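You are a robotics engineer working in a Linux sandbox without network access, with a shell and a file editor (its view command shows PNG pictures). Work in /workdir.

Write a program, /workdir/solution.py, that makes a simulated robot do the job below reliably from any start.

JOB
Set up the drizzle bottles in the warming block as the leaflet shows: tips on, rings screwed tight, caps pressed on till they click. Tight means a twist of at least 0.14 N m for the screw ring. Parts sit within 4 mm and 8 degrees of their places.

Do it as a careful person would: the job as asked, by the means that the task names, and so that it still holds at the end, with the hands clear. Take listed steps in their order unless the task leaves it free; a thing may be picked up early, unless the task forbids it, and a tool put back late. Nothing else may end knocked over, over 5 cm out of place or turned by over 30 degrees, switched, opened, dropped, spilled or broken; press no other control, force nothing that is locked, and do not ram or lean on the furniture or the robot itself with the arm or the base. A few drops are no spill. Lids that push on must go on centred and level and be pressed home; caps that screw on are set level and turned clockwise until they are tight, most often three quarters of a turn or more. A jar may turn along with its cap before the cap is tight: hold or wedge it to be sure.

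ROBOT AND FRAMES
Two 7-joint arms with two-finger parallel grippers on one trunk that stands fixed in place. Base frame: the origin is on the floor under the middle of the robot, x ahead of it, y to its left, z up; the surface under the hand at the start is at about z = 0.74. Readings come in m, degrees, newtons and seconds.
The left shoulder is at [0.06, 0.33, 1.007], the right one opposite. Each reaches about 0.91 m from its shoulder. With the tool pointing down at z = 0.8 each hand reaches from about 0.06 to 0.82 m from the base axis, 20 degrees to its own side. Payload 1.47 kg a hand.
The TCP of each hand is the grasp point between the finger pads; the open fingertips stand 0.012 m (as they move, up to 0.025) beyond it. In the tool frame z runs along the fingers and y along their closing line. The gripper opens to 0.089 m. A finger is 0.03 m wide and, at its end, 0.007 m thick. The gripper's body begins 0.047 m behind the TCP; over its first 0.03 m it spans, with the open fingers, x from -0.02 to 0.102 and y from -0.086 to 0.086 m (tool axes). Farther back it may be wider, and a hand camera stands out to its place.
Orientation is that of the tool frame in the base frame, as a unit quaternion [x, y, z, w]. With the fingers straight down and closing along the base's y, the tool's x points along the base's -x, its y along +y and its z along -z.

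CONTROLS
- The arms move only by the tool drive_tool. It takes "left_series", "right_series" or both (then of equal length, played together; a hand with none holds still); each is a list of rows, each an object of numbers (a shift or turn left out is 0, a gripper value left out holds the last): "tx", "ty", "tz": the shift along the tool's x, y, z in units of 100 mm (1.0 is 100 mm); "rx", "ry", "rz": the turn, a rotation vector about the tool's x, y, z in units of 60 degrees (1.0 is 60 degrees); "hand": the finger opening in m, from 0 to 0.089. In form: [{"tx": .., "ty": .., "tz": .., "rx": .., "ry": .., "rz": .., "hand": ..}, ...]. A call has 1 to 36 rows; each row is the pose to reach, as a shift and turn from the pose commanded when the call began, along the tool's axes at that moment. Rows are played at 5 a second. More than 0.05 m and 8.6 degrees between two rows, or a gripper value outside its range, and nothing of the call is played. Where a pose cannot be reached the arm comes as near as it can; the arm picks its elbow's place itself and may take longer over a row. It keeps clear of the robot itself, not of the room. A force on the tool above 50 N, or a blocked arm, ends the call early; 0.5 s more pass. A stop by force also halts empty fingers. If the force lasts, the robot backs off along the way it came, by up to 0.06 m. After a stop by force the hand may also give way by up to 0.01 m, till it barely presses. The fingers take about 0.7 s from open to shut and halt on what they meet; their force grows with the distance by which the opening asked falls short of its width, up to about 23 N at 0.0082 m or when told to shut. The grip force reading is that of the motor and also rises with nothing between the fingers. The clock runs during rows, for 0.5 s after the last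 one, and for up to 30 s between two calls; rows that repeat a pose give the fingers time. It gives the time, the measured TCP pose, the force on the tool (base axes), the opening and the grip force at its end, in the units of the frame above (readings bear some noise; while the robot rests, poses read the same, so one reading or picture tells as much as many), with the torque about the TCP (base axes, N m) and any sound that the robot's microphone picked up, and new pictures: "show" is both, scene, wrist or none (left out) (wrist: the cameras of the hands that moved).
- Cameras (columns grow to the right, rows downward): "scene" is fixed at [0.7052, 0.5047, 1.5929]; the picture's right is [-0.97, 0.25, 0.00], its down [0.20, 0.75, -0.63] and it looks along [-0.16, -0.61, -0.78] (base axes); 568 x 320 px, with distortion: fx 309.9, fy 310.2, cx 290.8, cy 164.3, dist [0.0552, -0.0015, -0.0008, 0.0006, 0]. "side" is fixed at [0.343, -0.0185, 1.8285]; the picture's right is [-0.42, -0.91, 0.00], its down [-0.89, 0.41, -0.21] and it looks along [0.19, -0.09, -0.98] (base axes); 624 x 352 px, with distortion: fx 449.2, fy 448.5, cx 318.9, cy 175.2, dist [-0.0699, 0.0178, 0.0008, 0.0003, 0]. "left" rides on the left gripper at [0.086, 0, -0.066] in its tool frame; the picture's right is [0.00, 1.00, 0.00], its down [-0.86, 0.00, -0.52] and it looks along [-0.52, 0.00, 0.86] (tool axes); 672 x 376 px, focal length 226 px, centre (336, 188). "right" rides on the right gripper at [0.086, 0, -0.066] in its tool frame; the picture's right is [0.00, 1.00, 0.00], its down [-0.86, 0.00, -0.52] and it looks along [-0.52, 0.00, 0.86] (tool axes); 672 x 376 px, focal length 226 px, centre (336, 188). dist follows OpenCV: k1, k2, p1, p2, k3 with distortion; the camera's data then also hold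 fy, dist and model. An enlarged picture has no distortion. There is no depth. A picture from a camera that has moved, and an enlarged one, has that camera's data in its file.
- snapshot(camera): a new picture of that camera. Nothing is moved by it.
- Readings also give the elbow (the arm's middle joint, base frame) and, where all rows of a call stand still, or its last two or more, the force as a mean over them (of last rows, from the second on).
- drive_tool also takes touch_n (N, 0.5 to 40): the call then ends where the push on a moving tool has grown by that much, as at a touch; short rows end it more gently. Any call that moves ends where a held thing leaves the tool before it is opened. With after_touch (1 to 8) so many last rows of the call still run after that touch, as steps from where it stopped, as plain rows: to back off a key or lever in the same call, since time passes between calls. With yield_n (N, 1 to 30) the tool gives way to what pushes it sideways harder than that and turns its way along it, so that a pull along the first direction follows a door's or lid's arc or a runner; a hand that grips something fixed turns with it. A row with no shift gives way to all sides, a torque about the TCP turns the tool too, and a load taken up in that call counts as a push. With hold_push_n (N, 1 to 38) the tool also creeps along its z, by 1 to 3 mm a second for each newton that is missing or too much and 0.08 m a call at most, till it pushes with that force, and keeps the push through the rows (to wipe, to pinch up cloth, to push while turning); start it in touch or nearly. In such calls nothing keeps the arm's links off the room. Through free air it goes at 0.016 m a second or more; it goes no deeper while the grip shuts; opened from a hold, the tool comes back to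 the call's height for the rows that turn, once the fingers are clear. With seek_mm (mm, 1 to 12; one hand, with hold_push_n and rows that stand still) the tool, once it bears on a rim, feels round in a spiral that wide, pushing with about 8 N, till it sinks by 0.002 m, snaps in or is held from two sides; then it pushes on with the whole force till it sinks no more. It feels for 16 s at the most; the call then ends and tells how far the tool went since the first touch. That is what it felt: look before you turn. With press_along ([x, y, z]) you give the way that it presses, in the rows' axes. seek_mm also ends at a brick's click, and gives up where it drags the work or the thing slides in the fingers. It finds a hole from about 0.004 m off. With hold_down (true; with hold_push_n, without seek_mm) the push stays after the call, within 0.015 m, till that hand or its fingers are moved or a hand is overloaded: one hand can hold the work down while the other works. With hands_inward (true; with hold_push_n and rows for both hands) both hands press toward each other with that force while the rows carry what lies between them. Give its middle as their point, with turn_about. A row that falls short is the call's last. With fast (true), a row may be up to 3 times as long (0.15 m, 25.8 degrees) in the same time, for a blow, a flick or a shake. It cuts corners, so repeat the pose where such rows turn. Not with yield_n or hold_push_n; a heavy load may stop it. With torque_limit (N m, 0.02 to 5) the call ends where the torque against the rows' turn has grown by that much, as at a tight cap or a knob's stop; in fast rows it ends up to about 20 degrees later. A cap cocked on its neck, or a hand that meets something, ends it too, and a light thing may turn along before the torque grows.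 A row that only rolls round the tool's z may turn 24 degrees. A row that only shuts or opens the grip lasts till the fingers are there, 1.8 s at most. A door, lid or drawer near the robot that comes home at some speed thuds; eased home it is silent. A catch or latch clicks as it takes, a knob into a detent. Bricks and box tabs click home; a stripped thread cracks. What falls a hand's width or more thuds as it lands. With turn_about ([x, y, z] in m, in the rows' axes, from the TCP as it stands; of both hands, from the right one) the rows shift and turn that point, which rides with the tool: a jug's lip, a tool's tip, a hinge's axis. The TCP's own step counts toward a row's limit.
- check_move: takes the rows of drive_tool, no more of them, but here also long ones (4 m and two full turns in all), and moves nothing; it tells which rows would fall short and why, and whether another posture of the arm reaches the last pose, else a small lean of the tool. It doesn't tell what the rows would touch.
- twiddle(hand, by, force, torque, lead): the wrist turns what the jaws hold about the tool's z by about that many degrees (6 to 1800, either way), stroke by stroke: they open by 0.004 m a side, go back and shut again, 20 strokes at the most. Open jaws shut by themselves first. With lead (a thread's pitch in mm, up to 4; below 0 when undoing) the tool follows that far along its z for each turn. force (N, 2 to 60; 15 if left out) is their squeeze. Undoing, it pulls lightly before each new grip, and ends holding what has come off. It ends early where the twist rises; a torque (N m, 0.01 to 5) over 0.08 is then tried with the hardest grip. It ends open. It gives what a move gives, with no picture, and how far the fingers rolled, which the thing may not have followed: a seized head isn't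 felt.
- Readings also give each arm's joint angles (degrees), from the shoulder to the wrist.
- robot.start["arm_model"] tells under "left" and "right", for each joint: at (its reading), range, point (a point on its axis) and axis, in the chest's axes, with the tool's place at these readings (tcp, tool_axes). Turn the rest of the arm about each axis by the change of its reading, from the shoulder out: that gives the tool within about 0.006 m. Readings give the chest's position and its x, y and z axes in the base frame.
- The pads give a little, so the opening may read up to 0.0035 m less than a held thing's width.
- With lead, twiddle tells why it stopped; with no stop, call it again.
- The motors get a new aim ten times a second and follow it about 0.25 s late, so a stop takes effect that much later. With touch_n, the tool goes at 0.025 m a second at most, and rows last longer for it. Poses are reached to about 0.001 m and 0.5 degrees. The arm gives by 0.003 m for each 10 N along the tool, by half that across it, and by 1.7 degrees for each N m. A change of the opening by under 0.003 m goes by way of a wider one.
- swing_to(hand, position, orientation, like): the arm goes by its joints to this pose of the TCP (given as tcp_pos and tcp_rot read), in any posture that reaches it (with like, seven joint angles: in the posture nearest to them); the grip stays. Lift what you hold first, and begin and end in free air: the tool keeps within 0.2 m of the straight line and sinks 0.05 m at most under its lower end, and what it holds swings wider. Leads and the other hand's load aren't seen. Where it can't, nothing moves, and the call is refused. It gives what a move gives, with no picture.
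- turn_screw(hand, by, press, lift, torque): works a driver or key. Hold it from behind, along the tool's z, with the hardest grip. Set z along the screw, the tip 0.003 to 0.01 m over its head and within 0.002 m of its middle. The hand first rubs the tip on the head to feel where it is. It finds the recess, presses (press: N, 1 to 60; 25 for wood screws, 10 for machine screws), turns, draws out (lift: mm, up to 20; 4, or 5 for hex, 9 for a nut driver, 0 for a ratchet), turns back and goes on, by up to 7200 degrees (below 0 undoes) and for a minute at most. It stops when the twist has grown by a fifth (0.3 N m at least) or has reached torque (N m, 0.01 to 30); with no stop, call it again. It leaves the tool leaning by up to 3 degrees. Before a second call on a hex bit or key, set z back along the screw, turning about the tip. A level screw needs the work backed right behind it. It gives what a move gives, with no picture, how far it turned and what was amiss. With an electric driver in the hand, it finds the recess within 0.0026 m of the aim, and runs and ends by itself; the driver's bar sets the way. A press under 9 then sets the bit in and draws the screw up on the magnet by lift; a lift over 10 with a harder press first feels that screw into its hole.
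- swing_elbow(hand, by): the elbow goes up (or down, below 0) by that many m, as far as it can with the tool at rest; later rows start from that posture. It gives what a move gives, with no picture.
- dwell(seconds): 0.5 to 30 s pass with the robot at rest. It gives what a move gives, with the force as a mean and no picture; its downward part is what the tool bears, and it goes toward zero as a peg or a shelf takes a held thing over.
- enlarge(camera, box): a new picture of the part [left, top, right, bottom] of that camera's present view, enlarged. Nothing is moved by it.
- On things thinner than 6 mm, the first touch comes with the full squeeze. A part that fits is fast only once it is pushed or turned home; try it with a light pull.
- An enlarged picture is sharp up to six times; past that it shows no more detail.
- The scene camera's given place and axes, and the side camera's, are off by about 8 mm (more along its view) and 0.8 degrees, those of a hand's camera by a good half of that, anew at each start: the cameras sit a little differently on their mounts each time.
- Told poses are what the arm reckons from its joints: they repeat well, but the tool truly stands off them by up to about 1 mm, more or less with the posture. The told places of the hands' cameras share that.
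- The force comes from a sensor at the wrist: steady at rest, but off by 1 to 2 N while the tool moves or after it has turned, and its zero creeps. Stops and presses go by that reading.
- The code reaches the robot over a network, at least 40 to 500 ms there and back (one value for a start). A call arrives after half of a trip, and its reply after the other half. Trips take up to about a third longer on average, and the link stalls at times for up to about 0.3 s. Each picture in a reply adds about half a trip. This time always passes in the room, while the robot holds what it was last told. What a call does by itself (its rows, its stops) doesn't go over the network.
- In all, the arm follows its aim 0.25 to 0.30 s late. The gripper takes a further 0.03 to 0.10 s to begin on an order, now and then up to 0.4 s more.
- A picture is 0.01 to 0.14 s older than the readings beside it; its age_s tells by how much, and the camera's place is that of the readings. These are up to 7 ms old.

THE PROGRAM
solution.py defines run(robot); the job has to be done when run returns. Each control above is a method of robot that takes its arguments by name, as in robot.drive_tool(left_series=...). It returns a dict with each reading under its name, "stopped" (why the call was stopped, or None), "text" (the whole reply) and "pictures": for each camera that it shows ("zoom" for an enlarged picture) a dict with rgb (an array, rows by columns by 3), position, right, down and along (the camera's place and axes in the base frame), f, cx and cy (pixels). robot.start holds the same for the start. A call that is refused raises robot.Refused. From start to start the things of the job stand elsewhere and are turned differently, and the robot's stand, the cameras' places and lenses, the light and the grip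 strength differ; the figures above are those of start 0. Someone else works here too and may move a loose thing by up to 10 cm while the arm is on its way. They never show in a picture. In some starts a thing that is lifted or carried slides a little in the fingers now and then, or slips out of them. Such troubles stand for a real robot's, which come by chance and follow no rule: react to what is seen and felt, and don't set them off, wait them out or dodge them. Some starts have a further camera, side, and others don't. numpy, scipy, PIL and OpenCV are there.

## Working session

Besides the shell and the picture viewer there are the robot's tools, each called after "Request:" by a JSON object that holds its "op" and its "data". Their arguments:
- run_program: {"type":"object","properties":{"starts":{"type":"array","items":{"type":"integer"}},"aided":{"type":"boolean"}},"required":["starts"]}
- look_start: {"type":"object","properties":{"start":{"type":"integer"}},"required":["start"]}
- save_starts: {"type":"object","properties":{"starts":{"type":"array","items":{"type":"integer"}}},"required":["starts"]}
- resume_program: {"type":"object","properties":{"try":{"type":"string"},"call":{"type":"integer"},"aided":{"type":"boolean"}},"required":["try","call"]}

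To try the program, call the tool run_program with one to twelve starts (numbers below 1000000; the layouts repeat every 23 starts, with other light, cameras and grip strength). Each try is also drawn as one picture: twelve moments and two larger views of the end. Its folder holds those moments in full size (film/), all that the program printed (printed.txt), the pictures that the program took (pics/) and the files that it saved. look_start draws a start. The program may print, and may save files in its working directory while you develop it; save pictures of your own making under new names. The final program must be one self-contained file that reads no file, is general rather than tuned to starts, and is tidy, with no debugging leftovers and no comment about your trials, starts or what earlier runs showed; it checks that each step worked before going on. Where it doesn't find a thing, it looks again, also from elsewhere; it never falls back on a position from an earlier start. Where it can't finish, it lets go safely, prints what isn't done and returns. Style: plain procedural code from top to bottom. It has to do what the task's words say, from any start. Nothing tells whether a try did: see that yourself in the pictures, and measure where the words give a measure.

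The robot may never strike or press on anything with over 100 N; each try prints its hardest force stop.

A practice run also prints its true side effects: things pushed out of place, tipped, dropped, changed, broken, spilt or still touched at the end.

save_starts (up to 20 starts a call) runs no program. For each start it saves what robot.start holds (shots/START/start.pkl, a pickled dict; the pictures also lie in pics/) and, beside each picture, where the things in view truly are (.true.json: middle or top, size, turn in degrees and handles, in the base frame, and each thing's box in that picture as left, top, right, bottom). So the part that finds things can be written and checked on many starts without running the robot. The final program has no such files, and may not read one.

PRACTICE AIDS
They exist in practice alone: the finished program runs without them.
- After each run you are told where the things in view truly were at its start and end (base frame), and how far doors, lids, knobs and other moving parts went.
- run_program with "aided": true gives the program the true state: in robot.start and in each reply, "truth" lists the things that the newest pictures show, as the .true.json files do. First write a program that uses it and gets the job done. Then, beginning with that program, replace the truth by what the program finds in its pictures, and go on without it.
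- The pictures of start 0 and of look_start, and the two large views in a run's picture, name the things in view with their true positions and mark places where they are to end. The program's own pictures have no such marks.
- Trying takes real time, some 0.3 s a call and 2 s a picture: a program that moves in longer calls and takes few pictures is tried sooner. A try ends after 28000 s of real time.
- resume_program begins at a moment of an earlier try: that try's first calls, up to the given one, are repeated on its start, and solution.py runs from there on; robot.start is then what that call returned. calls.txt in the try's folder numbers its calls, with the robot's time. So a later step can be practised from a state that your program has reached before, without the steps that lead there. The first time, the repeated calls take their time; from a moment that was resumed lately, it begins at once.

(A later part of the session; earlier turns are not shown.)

```bash
cd /workdir; sed -n 1,520p solution.py
```

```text
"""Sets up the drizzle bottles in the warming block: bottles, tips, screw rings, caps."""
import functools
import itertools

import cv2
import numpy as np
from scipy.spatial.transform import Rotation

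# ---------------------------------------------------------------------------------------------
# Measures (m) of the set and of the robot
# ---------------------------------------------------------------------------------------------
HANDS = ("right", "left")
SIDE = {"left": 1, "right": -1}
UP = np.array([0.0, 0.0, 1.0])
TABLE_Z = 0.74
BOARD_SIZE = np.array([0.30, 0.74, 0.012])
BOARD_AHEAD = 0.06
# The wall on the right: how far it is from the board's middle, and the least room it leaves the robot.
WALL_ASIDE, LEAST_ROOM = 0.66, 0.52
BLOCK_SIZE = np.array([0.080, 0.236, 0.056])
WELLS = range(3)
WELL_PITCH, WELL_MOUTH, WELL_DEPTH = 0.076, 0.049, 0.042

# Outlines of the round parts as (radius, height over the foot), from the foot up.
PROFILE = {
    "bottle": [(0.021, 0.082), (0.0193, 0.0885), (0.013, 0.0945), (0.0128, 0.113), (0.0088, 0.113),
               (0.0088, 0.117), (0.0071, 0.120)],
    "tip": [(0.0125, 0.0), (0.0125, 0.0015), (0.0104, 0.0015), (0.0104, 0.015), (0.005, 0.032),
            (0.003, 0.032), (0.003, 0.0387), (0.002, 0.040)],
    "ring": [(0.01805, 0.0), (0.01805, 0.019), (0.0169, 0.020)],
    "cap": [(0.00695, 0.0), (0.0069, 0.0158), (0.0055, 0.018)],
}
# Circles on them that show as edges even inside the silhouette.
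CREASES = {
    "bottle": [(0.0071, 0.120), (0.0128, 0.113)],
    "tip": [(0.0125, 0.0015), (0.01045, 0.0015), (0.005, 0.032), (0.002, 0.040), (0.0096, 0.0)],
    "ring": [(0.0109, 0.020), (0.0169, 0.020), (0.01805, 0.0), (0.0149, 0.0)],
    "cap": [(0.00695, 0.0), (0.0038, 0.0), (0.0055, 0.018)],
}
HEIGHT = {"bottle": 0.120, "tip": 0.040, "ring": 0.020, "cap": 0.018}
RADIUS = {"bottle": 0.022, "tip": 0.0125, "ring": 0.018, "cap": 0.007}
BODY_HEIGHT, BODY_ROUNDING = 0.082, 0.005
BODY_CORE = np.array([RADIUS["bottle"], RADIUS["bottle"], BODY_HEIGHT / 2]) - BODY_ROUNDING
WIDTH = {"bottle": 0.044, "tip": 0.0208, "ring": 0.036, "cap": 0.014}
REST_TILTS = {"bottle": (0, 90), "tip": (0, 107), "ring": (0, 90, 180), "cap": (0, 90, 180)}

# The parts in the leaflet's order, with the height of each one's foot over the bottle's foot.
SEAT = {"bottle": 0.0, "tip": 0.113, "ring": 0.098, "cap": 0.145}
THREAD_START, THREAD_PITCH = 0.107, 0.002
# The height of the TCP over the foot of a part gripped from above, and the twist (N m) that a ring is given.
TOP_GRIP, TIGHT = 0.031, 0.2
MOST_STEPS, MOST_SETBACKS, MOST_TRIES = 150, 9, 4

CAMERA_ON_TOOL = np.array([[0.0, -0.856, -0.517, 0.086], [1.0, 0.0, 0.0, 0.0], [0.0, -0.517, 0.856, -0.066],
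                           [0.0, 0.0, 0.0, 1.0]])
WIDE_OPEN = 0.089
# An arm's links as balls: (last joint that moves it, joint it's measured from, along, outward, radius).
ARM_SHAPE = [(1, 2, -0.1, 0.0, 0.055), (3, 3, 0.0, 0.0, 0.055), (3, 3, 0.0, 0.095, 0.052),
             (3, 4, -0.255, 0.085, 0.052), (3, 4, -0.25, 0.02, 0.052), (3, 4, -0.17, 0.0, 0.05),
             (4, 4, -0.085, 0.055, 0.04), (4, 4, 0.0, 0.055, 0.045), (5, 4, 0.0, -0.01, 0.05)]

# All that is known of the robot and the room during one run.
world = {}


# ---------------------------------------------------------------------------------------------
# Geometry
# ---------------------------------------------------------------------------------------------
def length(v):
    return np.linalg.norm(v, axis=-1)


def unit(v):
    v = np.asarray(v, float)
    return v / np.maximum(length(v), 1e-12)[..., None]


def dot(a, b):
    return np.sum(a * b, axis=-1)


def apply(rot, v):
    return np.einsum("...ij,...j->...i", rot, v)


def turn(axis, degrees):
    """Rotation matrices about unit axes; axes and angles broadcast."""
    cross = np.cross(np.eye(3), np.asarray(axis, float)[..., None, :])
    angle = np.radians(degrees)[..., None, None]
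    return np.eye(3) + np.sin(angle) * cross + (1 - np.cos(angle)) * (cross @ cross)


def angle_about(axis, a, b):
    """The turn about axis, in degrees, that brings a toward b."""
    return np.degrees(np.arctan2(dot(axis, np.cross(a, b)), dot(a, b) - dot(a, axis) * dot(b, axis)))


def angle_between(a, b):
    return np.degrees(np.arccos(np.clip(dot(unit(a), unit(b)), -1, 1)))


def wrap(degrees, period=360.0):
    return (degrees + period / 2) % period - period / 2


def frame(rot=np.eye(3), at=(0.0, 0.0, 0.0)):
    """4 x 4 poses from rotations and places."""
    rot, at = np.asarray(rot, float), np.asarray(at, float)
    pose = np.zeros(np.broadcast_shapes(rot.shape[:-2], at.shape[:-1]) + (4, 4))
    pose[..., :3, :3], pose[..., :3, 3], pose[..., 3, 3] = rot, at, 1.0
    return pose


def inverse(pose):
    back = np.swapaxes(pose[..., :3, :3], -1, -2)
    return frame(back, -apply(back, pose[..., :3, 3]))


def place(pose, points):
    """Points (n x 3) of a pose's own frame in the outer frame."""
    return np.asarray(points) @ np.swapaxes(pose[..., :3, :3], -1, -2) + pose[..., None, :3, 3]


def shifted(pose, by):
    return frame(pose[..., :3, :3], pose[..., :3, 3] + by)


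def backed_off(pose, by):
    return shifted(pose, -by * pose[..., :3, 2])


def alike(a, b, within):
    """Whether poses point and are rolled nearly the same and lie within a distance of each other."""
    return ((np.sum(a[..., :3, :3] * b[..., :3, :3], (-1, -2)) > 2.85)
            & (length(a[..., :3, 3] - b[..., :3, 3]) < within))


def tool_axes(heading, lean):
    """Fingers down, the camera on the side of heading; the fingers lean that way by lean degrees."""
    return turn(UP, heading) @ turn([0, 1, 0], -np.asarray(lean, float)) @ np.diag([1.0, -1.0, -1.0])


# ---------------------------------------------------------------------------------------------
# Arm kinematics
# ---------------------------------------------------------------------------------------------
def load_arms(start):
    chest = frame(np.array(start["chest axes"]).T, start["chest position"])
    world["arms"] = {}
    for hand in HANDS:
        model = start["arm_model"][hand]
        axes = Rotation.from_matrix(np.array(model["tool_axes"]).T).as_matrix()
        world["arms"][hand] = dict(
            at=np.array(model["at"]), range=np.array(model["range"]), point=place(chest, model["point"]),
            axis=unit(model["axis"]) @ chest[:3, :3].T, tool=chest @ frame(axes, model["tcp"]))


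def joint_motion(arm, joint, change):
    rot = turn(arm["axis"][joint], change)
    return frame(rot, arm["point"][joint] - rot @ arm["point"][joint])


def forward(hand, joints):
    """The tool's pose and the middles of the arm's balls for joint angles."""
    arm = world["arms"][hand]
    motions = (joint_motion(arm, k, joints[..., k] - arm["at"][k]) for k in range(7))
    links = list(itertools.accumulate(motions, np.matmul))
    axes = SIDE[hand] * arm["axis"]
    middles = [place(links[link], [arm["point"][joint] - along * axes[joint] + out * axes[link | 1]])
               for link, joint, along, out, _ in ARM_SHAPE]
    return links[6] @ arm["tool"], np.concatenate(middles, -2)


def solve_turn(axis, a, b, value):
    """Both turns of a about axis after which its dot product with b is value (NaN where none)."""
    along = dot(a, axis) * dot(b, axis)
    size = np.hypot(dot(a, b) - along, dot(axis, np.cross(a, b)))
    with np.errstate(invalid="ignore", divide="ignore"):
        spread = np.degrees(np.arccos((value - along) / size))
    return angle_about(axis, a, b) + np.stack([spread, -spread])


def wall_y():
    return world["board"][1, 3] - WALL_ASIDE if "board" in world else -LEAST_ROOM


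def postures(hand, poses, near=None):
    """For each tool pose the handiest joint angles and how awkward they are (inf: out of reach).

    With near, the way from those joint angles counts too."""
    arm = world["arms"][hand]
    axis, shoulder, elbow, wrist = arm["axis"], arm["point"][0], arm["point"][3], arm["point"][4]
    roll = np.arange(-160.0, 161.0, 5.0) - arm["at"][6]
    six = (poses @ inverse(arm["tool"]))[:, None] @ joint_motion(arm, 6, -roll)
    reach = place(six, [wrist])[..., 0, :] - shoulder
    bends = solve_turn(axis[3], wrist - elbow, shoulder - elbow,
                       (length(wrist - elbow) ** 2 + length(shoulder - elbow) ** 2 - length(reach) ** 2) / 2)
    bend = np.where(wrap(bends[0] + arm["at"][3]) > wrap(bends[1] + arm["at"][3]), bends[0], bends[1])
    bent = turn(axis[3], bend)
    own_reach = apply(bent, wrist - elbow) + elbow - shoulder
    aim = turn(unit(np.cross(own_reach, reach)), angle_between(own_reach, reach))
    hinge = apply(six[..., :3, :3], axis[5])
    swivel = solve_turn(unit(reach), apply(aim @ bent, axis[4]), hinge, axis[4] @ axis[5])
    upper = turn(unit(reach), swivel) @ aim
    rest = np.swapaxes(upper @ bent, -1, -2) @ six[..., :3, :3]
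    fifth = angle_about(axis[4], axis[5], apply(rest, axis[5]))
    sixth = angle_about(axis[5], axis[4], apply(turn(axis[4], -fifth) @ rest, axis[4]))
    upper_axis = apply(upper, axis[2])
    second = solve_turn(axis[1], axis[2], axis[0], upper_axis @ axis[0])
    first = angle_about(axis[0], apply(turn(axis[1], second), axis[2]), upper_axis)
    third = angle_about(axis[2], axis[1], apply(turn(axis[1], -second) @ turn(axis[0], -first) @ upper, axis[1]))
    joints = wrap(np.stack(np.broadcast_arrays(first, second, third, bend, fifth, sixth, roll), -1) + arm["at"])
    slack = np.minimum(joints - arm["range"][:, 0], arm["range"][:, 1] - joints)
    elbow_at = apply(upper, elbow - shoulder)
    hoist = dot(unit(np.cross(np.cross(reach, elbow_at), reach)), unit(np.cross(np.cross(reach, UP), reach)))
    off_wall = (shoulder + elbow_at + 0.095 * SIDE[hand] * apply(upper, axis[3]))[..., 1] - 0.052 - wall_y()
    cost = (3.0 * (1 - hoist) + np.sum(np.clip(1 - slack / 50.0, 0, 1) ** 2, -1) * 2.0
            + np.clip(2 - off_wall / 0.03, 0, None) ** 2 + np.clip((length(reach) - 0.59) / 0.04, 0, None) ** 2
            + np.clip(np.abs(joints[..., 4]) / 30 - 2.5, 0, None)
            + 0.3 * np.sum((joints[..., [0, 2, 4]] / 120.0) ** 2, -1))
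    if near is not None:
        cost = cost + np.sum(((joints - np.reshape(near, (-1, 1, 7))) / 40.0) ** 2, -1)
    fits = (slack.min(-1) > 10) & (length(reach) < 0.640) & (hoist > 0.2) & (np.abs(joints[..., 4]) < 120)
    cost = np.moveaxis(np.where(fits & np.isfinite(cost), cost, np.inf), 2, 0).reshape(len(poses), -1)
    joints = np.moveaxis(joints, 2, 0).reshape(len(poses), -1, 7)
    best = np.arange(len(poses)), cost.argmin(1)
    return np.nan_to_num(joints[best]), cost[best]


# ---------------------------------------------------------------------------------------------
# Pictures and the edges in them
# ---------------------------------------------------------------------------------------------
def told_camera(picture):
    axes = Rotation.from_matrix(np.array([picture["right"], picture["down"], picture["along"]]).T).as_matrix()
    return frame(axes, picture["position"])


def make_view(picture, hand, tool, opening):
    """A hand camera's picture with its colour gradients, scaled by brightness and grain."""
    colour = cv2.GaussianBlur(picture["rgb"].astype(np.float32), (0, 0), 0.9)
    level = cv2.GaussianBlur(colour.mean(2), (0, 0), 4.0)[..., None] + 25.0
    gx = cv2.Sobel(colour, cv2.CV_32F, 1, 0) / (8 * level)
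    gy = cv2.Sobel(colour, cv2.CV_32F, 0, 1) / (8 * level)
    tensor = np.dstack([dot(gx, gx), dot(gx, gy), dot(gy, gy)])
    grain = np.median(tensor[..., 0] + tensor[..., 2])
    return dict(hand=hand, told=told_camera(picture), tool=tool, opening=opening, colour=colour.astype(np.uint8),
                f=picture["f"], middle=np.array([picture["cx"], picture["cy"]]) - 0.5,
                tensor=tensor / (8.0 * grain + 3e-4), blinds=[])


def camera_of(view):
    return view["told"] @ world["mount"][view["hand"]]


def pixels(view, seen):
    """Pixel places of points given in the camera's frame."""
    return seen[..., :2] / np.maximum(seen[..., 2:], 1e-3) * view["f"] + view["middle"]


def project(view, points):
    return pixels(view, place(inverse(camera_of(view)), points))


def in_picture(view, uv, border=3):
    rows, columns = view["colour"].shape[:2]
    return (uv.min(-1) > border) & (uv[..., 0] < columns - 1 - border) & (uv[..., 1] < rows - 1 - border)


def sample(image, uv):
    """Image values at a two-dimensional array of pixel places."""
    return cv2.remap(image, uv.astype(np.float32), None, cv2.INTER_LINEAR).astype(np.float32)


def edge_strength(tensor, normal):
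    """How strong an edge across normal is; edges that run another way count for nothing."""
    nx, ny = normal[..., 0], normal[..., 1]
    across = tensor[..., 0] * nx * nx + 2 * tensor[..., 1] * nx * ny + tensor[..., 2] * ny * ny
    return np.maximum(0, 4 * across - 3 * (tensor[..., 0] + tensor[..., 2]))


def finger_boxes(tool, opening):
    """The fingers and their links as boxes (pose, half sizes)."""
    end, pad = fingertip(opening), opening / 2
    return [(tool @ frame(at=[0, side * (pad + out), end - back]), half) for side in (-1, 1)
            for out, back, half in ((0.004, 0.022, [0.0165, 0.0036, 0.0235]), (0.009, 0.033, [0.012, 0.006, 0.023]),
                                    (0.02, 0.062, [0.017, 0.023, 0.022]))]


def hidden(points, eye, boxes):
    """Which points have a box between them and the eye."""
    if not boxes:
        return np.zeros(len(points), bool)
    into = inverse(np.array([pose for pose, _ in boxes]))
    half = np.array([half for _, half in boxes])[:, None]
    start = place(into, points)
    way = place(into, [eye]) - start
    way = np.where(np.abs(way) < 1e-9, 1e-9, way)
    near, far = (-np.sign(way) * half - start) / way, (np.sign(way) * half - start) / way
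    return (np.maximum(near.max(-1), 0) < np.minimum(far.min(-1), 1)).any(0)


def hidden_in(view, points, boxes):
    """Which points the fingers, what they hold or the boxes hide in a view."""
    return hidden(points, camera_of(view)[:3, 3], finger_boxes(view["tool"], view["opening"]) + view["blinds"] + boxes)


def segments(starts, ends, spacing):
    """Points along straight edges, with their directions."""
    counts = np.ceil(length(ends - starts) / spacing).astype(int)
    index = np.repeat(np.arange(len(counts)), counts)
    share = (np.arange(counts.sum()) - np.repeat(np.cumsum(counts) - counts, counts) + 0.5) / counts[index]
    return starts[index] + share[:, None] * (ends - starts)[index], unit(ends - starts)[index]


def rectangle(middle, half):
    corners = np.array([[1, 1, 0], [-1, 1, 0], [-1, -1, 0], [1, -1, 0]]) * [half[0], half[1], 0] + middle
    return corners, np.roll(corners, -1, 0)


def block_outline(eye, spacing):
    """The edges of the block's top face; each has that face on its left."""
    loops = [rectangle([0, 0, 0], BLOCK_SIZE / 2)]
    loops += [rectangle([0, k * WELL_PITCH, 0], [WELL_MOUTH / 2] * 2)[::-1] for k in (-1, 0, 1)]
    return segments(np.vstack([a for a, _ in loops]), np.vstack([b for _, b in loops]), 0.003)


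def body_outline(eye, spacing):
    """The silhouette of a bottle's rounded square body."""
    half, middle = BODY_CORE, UP * BODY_HEIGHT / 2
    starts, ends = [], []
    for (a, b, c), sb, sc in itertools.product(((0, 1, 2), (1, 2, 0), (2, 0, 1)), (-1, 1), (-1, 1)):
        along, nb, nc = np.eye(3)[a], sb * np.eye(3)[b], sc * np.eye(3)[c]
        at = middle + nb * half[b] + nc * half[c]
        if ((eye - at) @ nb) * ((eye - at) @ nc) < 0:
            at = at + BODY_ROUNDING * unit(nb * abs((eye - at) @ nc) + nc * abs((eye - at) @ nb))
            starts.append(at - along * half[a])
            ends.append(at + along * half[a])
    return segments(np.array(starts), np.array(ends), spacing)


def part_edges(kind, eye, spacing):
    """Points and directions of a part's silhouette and creases as seen from eye, all in the part's frame."""
    profile = np.array(PROFILE[kind])
    radius, height = profile[:, 0], profile[:, 1]
    closed = np.vstack([[0, height[0]], profile, [0, height[-1]]])
    normals = unit(np.diff(closed, axis=0)[:, ::-1] * [1, -1])
    circles = np.vstack([profile, np.reshape(CREASES[kind], (-1, 2))])
    counts = np.ceil(2 * np.pi * circles[:, 0] / spacing).astype(int) + 2
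    index = np.repeat(np.arange(len(circles)), counts)
    angle = np.concatenate([np.arange(n) * 2 * np.pi / n for n in counts])
    out = np.c_[np.cos(angle), np.sin(angle), np.zeros(len(angle))]
    points, tangents = out * circles[index, :1] + UP * circles[index, 1:], np.cross(UP, out)
    sight = np.c_[dot(eye - points, out), (eye - points)[:, 2]]
    corner = np.minimum(index, len(profile) - 1)
    keep = (index >= len(profile)) | (dot(sight, normals[corner]) * dot(sight, normals[corner + 1]) < 0)
    pieces = [(points[keep], tangents[keep])]
    side = normals[1:-1]
    with np.errstate(divide="ignore", invalid="ignore"):
        graze = np.arccos((radius[:-1] - side[:, 1] / side[:, 0] * (eye[2] - height[:-1])) / np.hypot(*eye[:2]))
    walls = np.tile(np.flatnonzero(np.isfinite(graze)), 2)
    angle = np.arctan2(eye[1], eye[0]) + graze[walls] * np.repeat([1, -1], len(walls) // 2)
    out = np.c_[np.cos(angle), np.sin(angle), np.zeros(len(angle))]
    pieces.append(segments(*(out * radius[k, None] + UP * height[k, None] for k in (walls, walls + 1)), spacing))
    if kind == "bottle":
        pieces.append(body_outline(eye, 2 * spacing))
    return np.vstack([p for p, _ in pieces]), np.vstack([t for _, t in pieces])


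def within_part(kind, points):
    radius, height = np.array(PROFILE[kind]).T
    solid = np.interp(points[..., 2], height + np.arange(len(height)) * 1e-6, radius, left=0, right=0)
    within = length(points[..., :2]) < solid - 0.0002
    if kind == "bottle":
        within |= (np.abs(points - UP * BODY_HEIGHT / 2) < [0.0203, 0.0203, BODY_HEIGHT / 2 - 0.001]).all(-1)
    return within


def outline_of(layers, above=-1.0):
    """The function that gives the visible edges of parts stacked on one axis; layers is {kind: height of its foot}."""
    def outline(eye, spacing):
        edges = [(part_edges(kind, eye - UP * z, spacing), z) for kind, z in layers.items()]
        points, tangents = np.vstack([p + UP * z for (p, _), z in edges]), np.vstack([t for (_, t), _ in edges])
        depths = np.geomspace(0.0004, 1.2 * max(HEIGHT[kind] for kind in layers), 22)
        probes = points[:, None] + unit(eye - points)[:, None] * depths[:, None]
        covered = np.any([within_part(kind, probes - UP * z).any(1) for kind, z in layers.items()], 0)
        keep = ~covered & (points[:, 2] > above)
        return points[keep], tangents[keep]
    return outline


def visible_edges(view, outline, to_camera, boxes, sparse=1.0):
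    """The outline's points that the view shows, their pixel places and the normals there."""
    eye = inverse(to_camera)[:3, 3]
    points, tangents = outline(eye, sparse * max(0.0012, 2.5 * length(eye) / view["f"]))
    uv = pixels(view, place(to_camera, points))
    run = unit(pixels(view, place(to_camera, points + 1e-4 * tangents)) - uv)
    keep = in_picture(view, uv) & ~hidden_in(view, place(camera_of(view) @ to_camera, points), boxes)
    return points[keep], uv[keep], (run[:, ::-1] * [1, -1])[keep], keep.mean()


def edge_peaks(view, uv, normal, reach):
    """Offsets and weights (0 to 1) of the edges found along each normal."""
    steps = np.arange(-reach - 1, reach + 2.0)
    strength = edge_strength(sample(view["tensor"], uv[:, None] + steps[:, None] * normal[:, None]), normal[:, None])
    low, mid, high = np.sqrt(strength[:, :-2]), np.sqrt(strength[:, 1:-1]), np.sqrt(strength[:, 2:])
    peak = (mid > low) & (mid >= high)
    offset = steps[1:-1] + np.where(peak, 0.5 * (high - low) / np.maximum(2 * mid - low - high, 1e-6), 0)
    return offset, peak * mid ** 2 / (1 + mid ** 2)


def even_share(found, normal):
    """The share of an outline that lies on edges, counting the direction with the least support most."""
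    angle = np.arctan2(normal[:, 1], normal[:, 0])
    weight = np.cos(angle - np.arange(6)[:, None] * np.pi / 6) ** 8
    return (2 * np.min((weight @ found + found.mean()) / (weight.sum(1) + 1)) + found.mean()) / 3


def fit_edges(views, outline, to_camera, spread, widths, boxes=()):
    """Finds the parameters with which to_camera(parameters, view) lays the outline on the views' edges.

    spread is how far each parameter may be off; widths (m at the model) narrow the search step by step.
    Returns the parameters and the share of the outline that lies on edges."""
    spread = np.asarray(spread, float)
    x, share = np.zeros(len(spread)), 0.0
    for width in widths:
        poses, terms = np.vstack([x, x + np.diag(spread) * 0.01]), []
        for view in views:
            moved = to_camera(poses, view)
            points, uv, normal, shown = visible_edges(view, outline, moved[0], list(boxes))
            if len(points) >= 8:
                sigma = max(0.8, width * view["f"] / length(moved[0, :3, 3]))
                slopes = dot(pixels(view, place(moved[1:], points)) - uv, normal).T * 100
                terms.append((slopes, sigma, normal, shown) + edge_peaks(view, uv, normal, int(2.5 * sigma) + 1))
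        step = np.zeros(len(spread))
        for _ in range(5):
            stiffness, pull, support, in_sight = np.eye(len(spread)), -x / spread, 0.0, 0.0
            for slopes, sigma, normal, shown, offset, weight in terms:
                near = weight * np.exp(-0.5 * ((offset - (slopes @ step)[:, None]) / sigma) ** 2)
                trust = near.sum(1) / (near.sum(1) + 0.25) / sigma ** 2 * min(1.0, 16 / len(near))
                stiffness += slopes.T @ (slopes * trust[:, None])
                pull += slopes.T @ (trust * (near * offset).sum(1) / (near.sum(1) + 1e-9))
                support, in_sight = support + shown * even_share(near.max(1), normal), in_sight + shown
            step = np.linalg.solve(stiffness, pull)
        x, share = x + step * spread, support / max(in_sight, 0.4 + 0.3 * len(terms))
    return x, share


def nudge(x):
    """Poses from shifts (m) and turns (degrees), six numbers each."""
    return frame(Rotation.from_rotvec(x[..., 3:6], degrees=True).as_matrix(), x[..., :3])


# ---------------------------------------------------------------------------------------------
# The block, its labels, and the hand cameras' true places on their mounts
# ---------------------------------------------------------------------------------------------
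def block_at(block, x):
    """The block's pose after shifts along x, y, z and a turn about z."""
    return block @ nudge(x @ np.eye(6)[[0, 1, 2, 5]])


def fit_block(views, block, spread, boxes=()):
    """The block's pose fitted to the views, or None if it isn't near the given one."""
    x, share = fit_edges(views, block_outline, lambda x, view: inverse(camera_of(view)) @ block_at(block, x),
                         spread, [0.004, 0.003, 0.002, 0.001, 0.0005], boxes)
    return block_at(block, x) if share > 0.35 else None


def spot_block(view, boxes=()):
    """The pose of the block's top from the edges of its face and wells, or None."""
    top, cell, found = TABLE_Z + BOARD_SIZE[2] + BLOCK_SIZE[2], 0.002, []
    grid = np.stack(np.meshgrid(np.arange(-0.4, 0.4, cell), np.arange(-0.4, 0.4, cell), [0.0], indexing="ij"), -1)
    points, tangents = block_outline(None, None)
    middle = np.ceil(BLOCK_SIZE[:2] / 2 / cell).astype(int)
    stencils = np.zeros((2, *(2 * middle + 1)), np.float32)
    stencils[(slice(None), *(np.round(points[:, :2] / cell).astype(int) + middle).T)] = np.cross(UP, tangents).T[:2]
    for yaw in range(-45, 46, 3):
        plane = frame(turn(UP, yaw), [0.6, 0.03, top])
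        uv = project(view, place(plane, grid.reshape(-1, 3))).reshape(len(grid), -1, 2)
        shade = cv2.GaussianBlur(np.log(sample(view["colour"], uv).mean(2) + 10), (0, 0), 1.0)
        slopes = np.tanh(np.array(np.gradient(shade)) / 0.06) * in_picture(view, uv, 8)
        worth = sum(cv2.filter2D(slope, -1, stencil) for slope, stencil in zip(slopes, stencils)) / len(points)
        found.append((worth.max(), plane @ frame(at=grid[np.unravel_index(worth.argmax(), worth.shape)][0])))
    worth, pose = max(found, key=lambda entry: entry[0])
    if worth < 0.45:
        return None
    x, _ = fit_edges([view], block_outline, lambda x, view: inverse(camera_of(view)) @ block_at(pose, x),
                     [0.01, 0.01, 0.01, 4.0], [0.004, 0.003, 0.002, 0.001], boxes)
    return shifted(block_at(pose, x), -x[2] * UP)


def calibrate(hand, views, block):
    """Fits the camera's place on its mount and the block's pose to views of the block. Returns that pose or None."""
    x, share = fit_edges(views, block_outline,
                         lambda x, view: inverse(view["told"] @ nudge(x[..., :6])) @ block_at(block, x[..., 6:]),
                         [0.005, 0.005, 0.008, 0.6, 0.6, 0.6, 0.01, 0.01, 0.001, 2.0],
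                         [0.01, 0.008, 0.006, 0.004, 0.002, 0.001, 0.0005, 0.0005])
    if share < 0.5:
        return None
    world["mount"][hand] = nudge(x[:6])
    return block_at(block, x[6:])


def colours_at(views, points, normals, boxes):
    """The colours of surface points wherever a view faces them."""
    colours = []
    for view in views:
        uv = project(view, points)
        facing = dot(unit(camera_of(view)[:3, 3] - points), normals) > 0.2
        colours += list(sample(view["colour"], uv[None])[0][facing & in_picture(view, uv)
                                                            & ~hidden_in(view, points, boxes)] + 1.0)
    return np.reshape(colours, (-1, 3))


def pinkness(colour):
    return np.log(np.sqrt(colour[..., 0] * colour[..., 2]) / colour[..., 1])


def read_labels(views, boxes):
    """The colour that the label under each well names, from right to left, or None if they don't show."""
    patch = np.array([[-BLOCK_SIZE[0] / 2 - 0.001, y, z] for y in (-0.012, 0, 0.012) for z in (-0.017, -0.022)])
    seen = [colours_at(views, place(world["block"], patch + [0, k * WELL_PITCH, 0]), -world["block"][:3, 0], boxes)
```

```bash
cd /workdir; cat dev/src/p25_find.py
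```

```text
# ---------------------------------------------------------------------------------------------
# Finding the loose parts
# ---------------------------------------------------------------------------------------------
# The share of its outline that must lie on edges for a loose part to count as found.
LEAST_SHARE = {"bottle": 0.3, "tip": 0.22, "ring": 0.33, "cap": 0.28}


def resting_turns(kind):
    """The ways a part may stand, lie or lean, as rotations."""
    tilts = {"bottle": {0: range(0, 90, 15), 90: range(0, 360, 8)},
             "tip": {0: [0], 107: range(0, 360, 18)},
             "ring": {0: [0], 180: [0], 22: range(0, 360, 45), 40: range(0, 360, 40), 90: range(0, 360, 20)},
             "cap": {0: [0], 180: [0], 90: range(0, 360, 24)}}[kind]
    turns = [turn(UP, yaw) @ turn([0, 1, 0], tilt) for tilt in tilts for yaw in tilts[tilt]]
    on_edge = [turn(UP, yaw) @ turn([0, 1, 0], 90) @ turn(UP, 45) for yaw in range(0, 360, 12)]
    return np.array(turns + on_edge * (kind == "bottle"))


def lowest(kind, pose):
    """The height of a part's lowest point."""
    upward = pose[..., 2, :3]
    if kind == "bottle":
        return pose[..., 2, 3] + upward[..., 2] * BODY_HEIGHT / 2 - np.abs(upward) @ BODY_CORE - BODY_ROUNDING
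    radius, height = np.array(PROFILE[kind]).T
    return pose[..., 2, 3] + np.min(upward[..., 2:] * height - length(upward[..., :2])[..., None] * radius, -1)


def centre_of(part):
    return place(part["pose"], [UP * HEIGHT[part["kind"]] / 2])[0]


def anchor_of(kind):
    """The point of a part by which it is spotted."""
    return UP * (0.105 if kind == "bottle" else HEIGHT[kind] / 2)


def inside(box, points, margin=0.0):
    """Which points lie over or under a box."""
    return (np.abs(place(inverse(box[0]), points)[..., :2]) < np.asarray(box[1])[:2] + margin).all(-1)


def floors_near(spot, reach):
    """The heights of the surfaces within reach of a spot."""
    board = world["board"], BOARD_SIZE / 2
    there = [not inside(board, [spot], -reach)[0], inside(board, [spot], reach)[0], inside(block_box(), [spot])[0]]
    return np.array([TABLE_Z, TABLE_Z + BOARD_SIZE[2], TABLE_Z + BOARD_SIZE[2] + BLOCK_SIZE[2]])[there]


def edge_maps(view):
    """Coarse maps of how near an edge lies, for eight directions, and the size of their cells in pixels."""
    if "maps" not in view:
        camera = camera_of(view)
        cell = max(1, round(0.0011 * view["f"] * -camera[2, 2] / (camera[2, 3] - TABLE_Z)))
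        maps = []
        for angle in np.arange(8) * np.pi / 8:
            strength = edge_strength(view["tensor"], np.array([np.cos(angle), np.sin(angle)], np.float32))
            strength = cv2.dilate(strength / (2 + strength), np.ones((cell, cell), np.uint8))
            maps.append(cv2.GaussianBlur(strength[cell // 2::cell, cell // 2::cell], (0, 0), 0.9))
        view["maps"] = (np.array(maps) * 255 + 0.5).astype(np.uint8), cell
    return view["maps"]


def busy_spots(views, height, middle, half, boxes, most):
    """Places at a height where all views show edges that run several ways."""
    grid = np.stack(np.meshgrid(*(np.arange(m - h, m + h, 0.004) for m, h in zip(middle, half)), [height],
                                indexing="ij"), -1)[:, :, 0]
    total, count = np.zeros(grid.shape[:2]), np.zeros(grid.shape[:2])
    for view in views:
        if "busy" not in view:
            energy = view["tensor"][..., :1] + view["tensor"][..., 2:]
            mean = cv2.GaussianBlur(view["tensor"] * energy / (2 + energy ** 2), (0, 0), 5.0 * edge_maps(view)[1])
            view["busy"] = (mean[..., 0] + mean[..., 2]) / 2 - np.hypot((mean[..., 0] - mean[..., 2]) / 2, mean[..., 1])
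        uv = project(view, grid)
        shown = in_picture(view, uv, 6) & ~hidden_in(view, grid.reshape(-1, 3), boxes).reshape(total.shape)
        total += shown * np.log(np.maximum(sample(view["busy"], uv), 0) + 0.004)
        count += shown
    busy = np.exp(total / np.maximum(count, 1)) * (count > 0)
    peaks = (busy == cv2.dilate(busy, np.ones((5, 5), np.uint8))) & (busy > 0.03)
    return list(grid[peaks][np.argsort(-busy[peaks])[:most]])


def views_on(views, spot, boxes):
    """The three views that look most steeply down on a spot."""
    good = [view for view in views
            if in_picture(view, project(view, [spot]), 8)[0] and not hidden_in(view, spot[None], boxes)[0]]
    return sorted(good, key=lambda view: unit(spot - camera_of(view)[:3, 3])[2])[:3]


def fit_stack(views, layers, pose, pivot, spread, widths, boxes, floor=None):
    """Fits the pose of the lowest of some stacked parts; spread is for shifts, and for turns about the pivot height.

    With floor, the part rests at that height."""
    kind, middle = next(iter(layers)), frame(at=UP * pivot)

    def pose_at(x):
        moved = shifted(pose @ middle @ nudge(x * [0, 0, 0, 1, 1, 1]) @ inverse(middle), x[..., :3])
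        return moved if floor is None else shifted(moved, (floor + x[..., 2] - lowest(kind, moved))[..., None] * UP)

    spread = np.array(spread) * ([1] * 5 + [1 if kind == "bottle" else 0.01])
    x, share = fit_edges(views, outline_of(layers), lambda x, view: inverse(camera_of(view)) @ pose_at(x),
                         spread, widths, boxes)
    return dict(kind=kind, pose=pose_at(x), share=share, floor=floor)


def fit_part(views, kind, pose, spread, widths, boxes, floor=None):
    return fit_stack(views, {kind: 0.0}, pose, HEIGHT[kind] / 2, spread, widths, boxes, floor)


def best_of(fits):
    return max(fits, key=lambda part: part["share"], default=None)


def scan(views, kind, spot, reach, boxes):
    """Tries every resting pose of a kind of part around spot (for a bottle: its neck) and fits the best ones."""
    steps = np.arange(-reach, reach + 0.001, 0.002)
    grid = np.array(list(itertools.product(spot[0] + steps, spot[1] + steps, floors_near(spot, reach + 0.02))))
    anchor, outline, ranked = anchor_of(kind), outline_of({kind: 0.0}), []
    for rot in resting_turns(kind):
        rise = (rot @ anchor)[2] - lowest(kind, frame(rot))
        if np.abs(grid[:, 2] + rise - spot[2]).min() > 0.045:
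            continue
        anchors = grid + UP * rise
        total, count = np.where(least_gap(anchors[:, None], 0.0035, floor_boxes()) < 0, -np.inf, 0.0), 0
        for view in views:
            to_camera = inverse(camera_of(view)) @ frame(rot, anchors.mean(0) - rot @ anchor)
            _, uv, normal, _ = visible_edges(view, outline, to_camera, boxes, 1.6)
            maps, cell = edge_maps(view)
            shift = project(view, anchors) - project(view, [anchors.mean(0)])
            u, v = np.moveaxis(((uv[:, None] + shift + 0.5) / cell).astype(int), -1, 0)
            bins = np.round(np.arctan2(normal[:, 1], normal[:, 0]) * 8 / np.pi).astype(int) % 8
            total += maps[bins[:, None], v.clip(0, maps.shape[1] - 1), u.clip(0, maps.shape[2] - 1)].sum(0) / 255
            count += len(uv)
        best = total.argmax()
        ranked.append((total[best] / (count + 10), frame(rot, anchors[best] - rot @ anchor), grid[best, 2]))
    ranked.sort(key=lambda entry: -entry[0])
    spread, widths = [0.004, 0.004, 0.002, 8, 8, 8], [0.002, 0.0015, 0.001, 0.0005, 0.0003]
    return [fit_part(views, kind, pose, spread, widths, boxes, floor)
            for worth, pose, floor in ranked[:4] if worth > 0.17]


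def polish(views, fits, boxes):
    """The best of some fits after each has been shaken out of near misses and tried end for end."""
    dice, kind, better = np.random.default_rng(0), fits[0]["kind"], []
    flips = [frame()] + [frame(turn([0, 1, 0], 180), UP * HEIGHT[kind])] * (180 in REST_TILTS[kind])
    for part, flip in itertools.product(fits, flips):
        for _ in range(4):
            shaken = part["pose"] @ flip @ nudge(dice.normal(size=6) * [0.0007, 0.0007, 0.0007, 3, 3, 1])
            better.append(fit_part(views, kind, shaken, [0.003, 0.003, 0.002, 6, 6, 6],
                                   [0.0007, 0.0005, 0.0003, 0.0002], boxes, part["floor"]))
    return best_of(fits + better)


def tilt_of(pose):
    return angle_between(pose[:3, 2], UP)


def squared_up(part, within=10):
    """A part's pose with its y level and, if it nearly stands or lies flat, doing so exactly."""
    kind, pose = part["kind"], part["pose"]
    tilt = tilt_of(pose)
    tilt = next((rest for rest in REST_TILTS[kind] if abs(rest - tilt) < within), tilt)
    ahead = pose[:3, 0] if tilt in (0, 180) else pose[:3, 2]
    rot = turn(UP, np.degrees(np.arctan2(ahead[1], ahead[0]))) @ turn([0, 1, 0], tilt)
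    return frame(rot, centre_of(part) - rot[:, 2] * HEIGHT[kind] / 2)


def wall_colours(views, pose, radius, heights, out, boxes):
    """The colours along a line up a part's wall on the side that faces out."""
    return colours_at(views, place(pose, radius * out + np.outer(heights, UP)), pose[:3, :3] @ out, boxes)


def bottle_tints(views, pose, boxes):
    """The colour of a bottle's filling against that of its neck, for each view and each side or edge facing it."""
    tints = []
    for view, angle in itertools.product(views, range(0, 360, 45)):
        out, (radius, facing) = turn(UP, angle)[:, 0], (0.0285, 0.45) if angle % 90 else (0.022, 0.3)
        if unit(camera_of(view)[:3, 3] - place(pose, [UP * BODY_HEIGHT / 2])[0]) @ pose[:3, :3] @ out > facing:
            body = wall_colours([view], pose, radius, (0.015, 0.03, 0.045, 0.06, 0.072), out, boxes)
            neck = wall_colours([view], pose, 0.0128, (0.098, 0.103, 0.108), out, boxes)
            if min(len(body), len(neck)) > 1:
                tints.append(np.median(body, 0) / np.median(neck, 0))
    return tints


def filling_of(bottle):
    """The name of a bottle's colour, or None if its sides haven't been seen."""
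    if not bottle["tints"]:
        return None
    tints = np.array(bottle["tints"])
    light, pink = np.median(tints[:, 0]), np.percentile(pinkness(tints), 60)
    return "pink" if pink > 0.125 and light > 0.38 else "dark" if light < 0.48 else "white"


def colour_suits(views, kind, pose, boxes):
    """Whether a supposed cap is red and a supposed ring white."""
    if kind not in ("ring", "cap"):
        return True
    sides, radius = turn(UP, np.arange(0, 360, 45))[..., 0], RADIUS[kind]
    rim = sides * radius * (0.87 if kind == "ring" else 0.7)
    colours = np.vstack([wall_colours(views, pose, radius, [HEIGHT[kind] / 2], out, boxes) for out in sides]
                        + [colours_at(views, place(pose, rim + UP * z), way * pose[:3, 2], boxes)
                           for z, way in ((0.0, -1), (HEIGHT[kind], 1))])
    if len(colours) < 2:
        return False
    if kind == "cap":
        red, green, blue = np.log(colours).T
        return np.percentile(red - green - 0.5 * np.abs(green - blue), 70) > 0.55
    light = np.percentile(colours, 90, axis=0)
    return light.min() > 80 and light.min() > 0.68 * light.max()


def measured(views, fit, boxes):
    """What a fit tells of a loose part, or None if it doesn't show one."""
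    kind, pose = fit["kind"], squared_up(fit)
    if fit["share"] < LEAST_SHARE[kind] or collides(fit, [block_box()]) or not colour_suits(views, kind, pose, boxes):
        return None
    return dict(fit, pose=pose, tints=bottle_tints(views, fit["pose"], boxes) if kind == "bottle" else [])


def collides(part, boxes):
    """Whether a part would have to overlap some boxes."""
    return clearance(part["pose"], part_balls(part["kind"]) * [1, 1, 1, 0.45], boxes) < 0


def boxes_of(parts):
    return [block_box()] + [box for part in parts for box in part_boxes(part)]


def doubt(part):
    """How much to distrust a find because closer looks found nothing of its kind there."""
    return 0.15 * sum(kind == part["kind"] and length(at - centre_of(part)) < 0.015 for kind, at in world["mirages"])


def find_parts(views, known):
    """The parts that the views show on the table or on the block, apart from the known ones."""
    far, found = world["board"][0, 3] + BOARD_SIZE[0] / 2 + 0.02, []
    table = [(far + 0.26) / 2, world["board"][1, 3]], [(far - 0.26) / 2, 0.6]
    block = world["block"][:2, 3], BLOCK_SIZE[:2] / 2
    for kind in ("bottle", "ring", "cap", "tip"):
        missing, boxes, fits = 3 - sum(part["kind"] == kind for part in known), boxes_of(known + found), []
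        if not missing:
            continue
        spots = busy_spots(views, TABLE_Z + 0.022, *table, boxes, 45)
        if kind == "bottle":
            spots += busy_spots(views, TABLE_Z + 0.12, *table, boxes, 45)
        else:
            spots += busy_spots(views, TABLE_Z + 0.078, *block, boxes, 4 * len(known[:3]))
        for spot in spots:
            best = views_on(views, spot, boxes)
            fits += [best_of(scan(best, kind, spot, 0.012, boxes))] if best else []
        for part in sorted(filter(None, fits), key=lambda part: doubt(part) - part["share"]):
            if missing and part["share"] > LEAST_SHARE[kind] and not collides(part, boxes_of(known + found)):
                if tilt_of(part["pose"]) > 8 and kind == "ring":
                    part = polish(views_on(views, centre_of(part), boxes), [part], boxes)
                part = measured(views, part, boxes)
                if part:
                    found.append(dict(part, well=None, tries=0))
                    missing -= 1
    return found
```

```bash
cd /workdir; cat dev/src/p30_motion.py
```

```text
# ---------------------------------------------------------------------------------------------
# Keeping clear of things
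# ---------------------------------------------------------------------------------------------
def fingertip(opening):
    """How far the fingertips stand beyond the TCP."""
    return np.interp(opening, [0.0, 0.02, 0.036, 0.05, 0.07, WIDE_OPEN], [0.025, 0.0253, 0.0246, 0.023, 0.0187, 0.012])


def finger_balls(opening):
    """The fingers as balls (x, y, z, radius) in the tool frame; the first eight are their ends."""
    end, pad = fingertip(opening), opening / 2
    rows = [(0.002, 0.002, (-0.0135, -0.0045, 0.0045, 0.0135))]
    rows += [(back, 0.0038, (-0.012, -0.004, 0.004, 0.012)) for back in (0.0038, 0.011)]
    rows += [(back, 0.007, (-0.009, 0.0, 0.009)) for back in (0.018, 0.028, 0.038, 0.048)]
    return np.array([(x, side * (pad + radius), end - back, radius)
                     for back, radius, across in rows for x in across for side in (-1, 1)])


def body_balls(opening, margin=0.004):
    """The gripper behind its fingers as balls (x, y, z, radius) in the tool frame, with a margin."""
    end, pad = fingertip(opening), opening / 2
    balls = []
    for side in (-1, 1):
        balls += [(0, side * (pad + out), end - back, 0.012 + margin)
                  for out, back in ((0.018, 0.055), (0.030, 0.064), (0.042, 0.068))]
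        balls += [(0, side * 0.026, z, 0.028 + margin) for z in (-0.074, -0.10, -0.13)]
        balls += [(x, side * y, -0.056, 0.01 + margin) for x in (-0.016, 0.016) for y in (0.012, 0.038)]
        balls += [(-0.044, side * 0.009, z, 0.015 + margin) for z in (-0.093, -0.11)]
    balls += [(0.092, 0, -0.076, 0.023 + margin), (0.055, 0, -0.108, 0.012 + margin)]
    balls += [(0, 0, z, radius + margin) for z, radius in ((-0.16, 0.04), (-0.2, 0.046), (-0.245, 0.052))]
    return np.array(balls)


def part_balls(kind):
    """A part as balls in its own frame."""
    radius = RADIUS[kind]
    if kind == "bottle":
        return np.array([(0, 0, z, r) for z, r in ((0.022, radius), (0.06, radius), (0.106, 0.014))])
    return np.array([(0, 0, HEIGHT[kind] / 2, max(radius, HEIGHT[kind] / 2))])


def part_boxes(part):
    """A part as boxes (pose, half sizes)."""
    kind, radius = part["kind"], RADIUS[part["kind"]]
    layers = {"bottle": [(radius, 0.0, 0.088), (0.013, 0.088, 0.120)],
              "tip": [(0.0115, 0.0, 0.02), (0.007, 0.02, 0.04)]}.get(kind, [(radius * 0.93, 0.0, HEIGHT[kind])])
    return [(part["pose"] @ frame(at=[0, 0, (low + high) / 2]), [r, r, (high - low) / 2]) for r, low, high in layers]


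def block_box():
    return world["block"] @ frame(at=[0, 0, -BLOCK_SIZE[2] / 2]), BLOCK_SIZE / 2


def floor_boxes():
    return [(frame(at=[0.8, 0, TABLE_Z - 0.1]), [1.0, 1.5, 0.1]), (world["board"], BOARD_SIZE / 2)]


def thing_boxes(without=()):
    """The block and the parts as boxes."""
    return boxes_of([part for part in world["parts"] if not any(part is other for other in without)])


def obstacles(without=()):
    """All there is to keep clear of, with zones for the leaflet, the side wall and an unsurveyed table."""
    boxes = [(frame(at=[0.5, wall_y() - 0.2, 1.0]), [1.0, 0.2, 1.0])]
    if not world["surveyed"]:
        boxes.append((frame(at=[0.8, 0, TABLE_Z]), [1.0, 1.5, 0.14]))
    if "board" in world:
        boxes.append((world["board"] @ frame(turn([0, 1, 0], 18), [0.335, 0, 0.11]), [0.075, 0.45, 0.17]))
        boxes += floor_boxes() + thing_boxes(without)
    return boxes


def rest_pose(hand):
    """Where a hand waits: the left one off to its side, the right one short of the wall."""
    heading, x, y = {"left": (55.0, 0.25, 0.60), "right": (0.0, 0.28, -0.38)}[hand]
    return frame(tool_axes(heading, 0.0), [x, y, TABLE_Z + 0.36])


@functools.cache
def robot_boxes(hand):
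    """Both arms' feet, and the other arm where it waits while this hand works."""
    other = next(other for other in HANDS if other != hand)
    tool, middles = forward(other, postures(other, rest_pose(other)[None])[0][0])
    feet = [(frame(at=world["arms"][each]["point"][0] - 0.12 * UP), [half, half, half + 0.1])
            for each, half in ((hand, 0.06), (other, 0.11))]
    return feet + [(tool @ frame(at=[0, 0, -0.14]), [0.11, 0.11, 0.18])] + [
        (frame(at=middle), [ball[-1] + 0.025] * 3) for middle, ball in zip(middles, ARM_SHAPE)]


def least_gap(points, radii, boxes):
    """For each set of balls, the least gap between them and the boxes."""
    least = np.full(points.shape[:-2], np.inf)
    for pose, half in boxes:
        beyond = np.abs((points - pose[:3, 3]) @ pose[:3, :3]) - half
        gap = length(np.maximum(beyond, 0)) + np.minimum(beyond.max(-1), 0) - radii
        least = np.minimum(least, gap.min(-1))
    return least


def clearance(poses, balls, boxes):
    return least_gap(place(poses, balls[:, :3]), balls[:, 3], boxes)


def arm_clearance(hand, joints, boxes):
    return least_gap(forward(hand, joints)[1], np.array(ARM_SHAPE)[:, -1], boxes)


# ---------------------------------------------------------------------------------------------
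# Moving
# ---------------------------------------------------------------------------------------------
def note(reply):
    world["reading"] = reply
    return reply


def tool_pose(hand):
    reading = world["reading"]
    return frame(Rotation.from_quat(reading[hand + "_tcp_rot"]).as_matrix(), reading[hand + "_tcp_pos"])


def opening_of(hand):
    return world["reading"][hand + "_opening"]


def holds(hand, kind):
    return -0.0035 < opening_of(hand) - WIDTH[kind] < 0.002


def is_empty(hand):
    """Whether the shut fingers have nothing between them."""
    return opening_of(hand) < 0.003


def joints_of(hand):
    return np.array(world["reading"][hand + "_joint angles"], float)


def drive(robot, hand, rows, **options):
    return note(robot.drive_tool(**{hand + "_series": rows}, **options))


def glide(robot, hand, target, step=0.015, **options):
    """Moves the tool straight to target."""
    change = inverse(tool_pose(hand)) @ target
    twist = Rotation.from_matrix(change[:3, :3]).as_rotvec(degrees=True)
    count = min(35, 1 + int(max(length(change[:3, 3]) / step, length(twist) / 5.0)))
    whole = np.r_[change[:3, 3] * 10, twist / 60]
    rows = [dict(zip(("tx", "ty", "tz", "rx", "ry", "rz"), (whole * (k + 1) / count).tolist())) for k in range(count)]
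    return drive(robot, hand, rows, **options)


def move(robot, hand, target):
    """Moves the tool straight to target through what should be free air."""
    stopped = glide(robot, hand, target)["stopped"]
    if stopped and ("left the tool" in stopped or length(target[:3, 3] - tool_pose(hand)[:3, 3]) > 0.003):
        raise RuntimeError(f"the {hand} arm stopped on its way: {stopped}")


def set_opening(robot, hand, opening):
    drive(robot, hand, [{"hand": float(min(opening, WIDE_OPEN))}] * 2)


def swing(robot, hand, joints, pose):
    """Moves the tool to pose by the joints or, if the robot won't, in straight pieces. Returns whether it got there."""
    try:
        reply = note(robot.swing_to(hand=hand, position=pose[:3, 3].tolist(), like=joints.tolist(),
                                    orientation=Rotation.from_matrix(pose[:3, :3]).as_quat().tolist()))
    except robot.Refused:
        for via in forward(hand, np.linspace(joints_of(hand), joints, 4)[1:-1])[0]:
            move(robot, hand, via)
        reply = glide(robot, hand, pose)
    if reply["stopped"]:
        raise RuntimeError(f"the {hand} arm stopped on its way: {reply['stopped']}")
    return alike(pose, tool_pose(hand), 0.02)


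def carried_balls(hand):
    """The gripper and what it holds."""
    balls = [finger_balls(opening_of(hand)), body_balls(opening_of(hand))]
    held = world["held"].get(hand)
    if held is not None:
        load = part_balls(held["kind"])
        balls.append(np.c_[place(held["grip"], load[:, :3]), load[:, 3]])
    return np.vstack(balls)


def raised(hand, pose, near, height):
    """Joint angles for the tool at a height over pose, drawn toward the shoulder as far as the reach demands."""
    inward = unit((world["arms"][hand]["point"][0] - pose[:3, 3]) * [1, 1, 0])
    rise = max(0.0, TABLE_Z + height - pose[2, 3])
    pulls = np.array([0.0, 0.04, 0.08, 0.13, 0.2])
    joints, cost = postures(hand, shifted(pose, rise * UP + pulls[:, None] * inward), near)
    return [joints[np.argmin(cost + 5 * pulls)]] if np.isfinite(cost.min()) else []


def ways_between(hand, start, target, joints):
    """Lists of postures to pass through on the way to target, the shortest and lowest first."""
    yield []
    middle = list(postures(hand, frame(tool_axes(0.0, 0.0), [0.42, SIDE[hand] * 0.2, TABLE_Z + 0.36])[None])[0])
    for height in (0.25, 0.33, 0.42):
        first, last = raised(hand, tool_pose(hand), start, height), raised(hand, target, joints, height)
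        yield from (first, last, first + last)
    yield first + middle + last


def way_faults(hand, stops):
    """How deep a way by the joints runs into things, and how much it lacks of a good distance from them."""
    path = np.vstack([a + np.linspace(0, 1, 30)[:, None] * (b - a) for a, b in zip(stops, stops[1:])])
    (poses, middles), balls, things = forward(hand, path), carried_balls(hand), obstacles()
    points = np.concatenate([place(poses, balls[:, :3]), middles], 1)
    radii = np.r_[balls[:, 3], np.array(ARM_SHAPE)[:, -1]]
    gaps = np.array([least_gap(points, radii, [box]) for box in things + robot_boxes(hand)])
    gaps[len(things):] += 0.02
    wanted = np.min([np.minimum(gaps[:, [end]], 0.012) + 0.2 * length(poses[:, :3, 3] - poses[end, :3, 3])
                     for end in (0, -1)], 0)
    depth = np.max(np.minimum(gaps[:, [0, -1]].min(1), 0) - gaps.min(1))
    return max(0.0, depth - 0.002), max(0.0, np.max(np.minimum(wanted, 0.04) - gaps) - 0.003)


def clear_way(hand, target, near):
    """The postures along a way to target that is clear of the known things, or None."""
    (joints,), (cost,) = postures(hand, target[None], near)
    start, best, least = joints_of(hand), None, np.inf
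    for vias in ways_between(hand, start, target, joints) if np.isfinite(cost) else []:
        depth, lack = way_faults(hand, [start] + vias + [joints])
        if depth == 0 and lack < least:
            best, least = [start] + vias + [joints], lack
        if least == 0:
            break
    return best


def travel(robot, hand, target, near=None):
    """Takes the tool through free air to target, by the joints."""
    stops, legs = clear_way(hand, target, near) or [], []
    for a, b in zip(stops, stops[1:]):
        count = 1 + int(np.max(np.abs(b - a) / [45, 45, 45, 45, 90, 60, 200]))
        legs += [a + (b - a) * (k + 1) / count for k in range(count)]
    for k, leg in enumerate(legs):
        if not swing(robot, hand, leg, target if k == len(legs) - 1 else forward(hand, leg)[0]):
            break
    if not alike(target, tool_pose(hand), 0.02):
        world["failed"].append((hand, target))
        raise RuntimeError(f"the {hand} arm didn't get to a pose")


def rest(robot, hands=HANDS):
    """Takes these hands out of the way."""
    for hand in hands:
        if not alike(tool_pose(hand), rest_pose(hand), 0.02):
            travel(robot, hand, rest_pose(hand))


def make_room(robot, hand):
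    rest(robot, [other for other in HANDS if other != hand])
```

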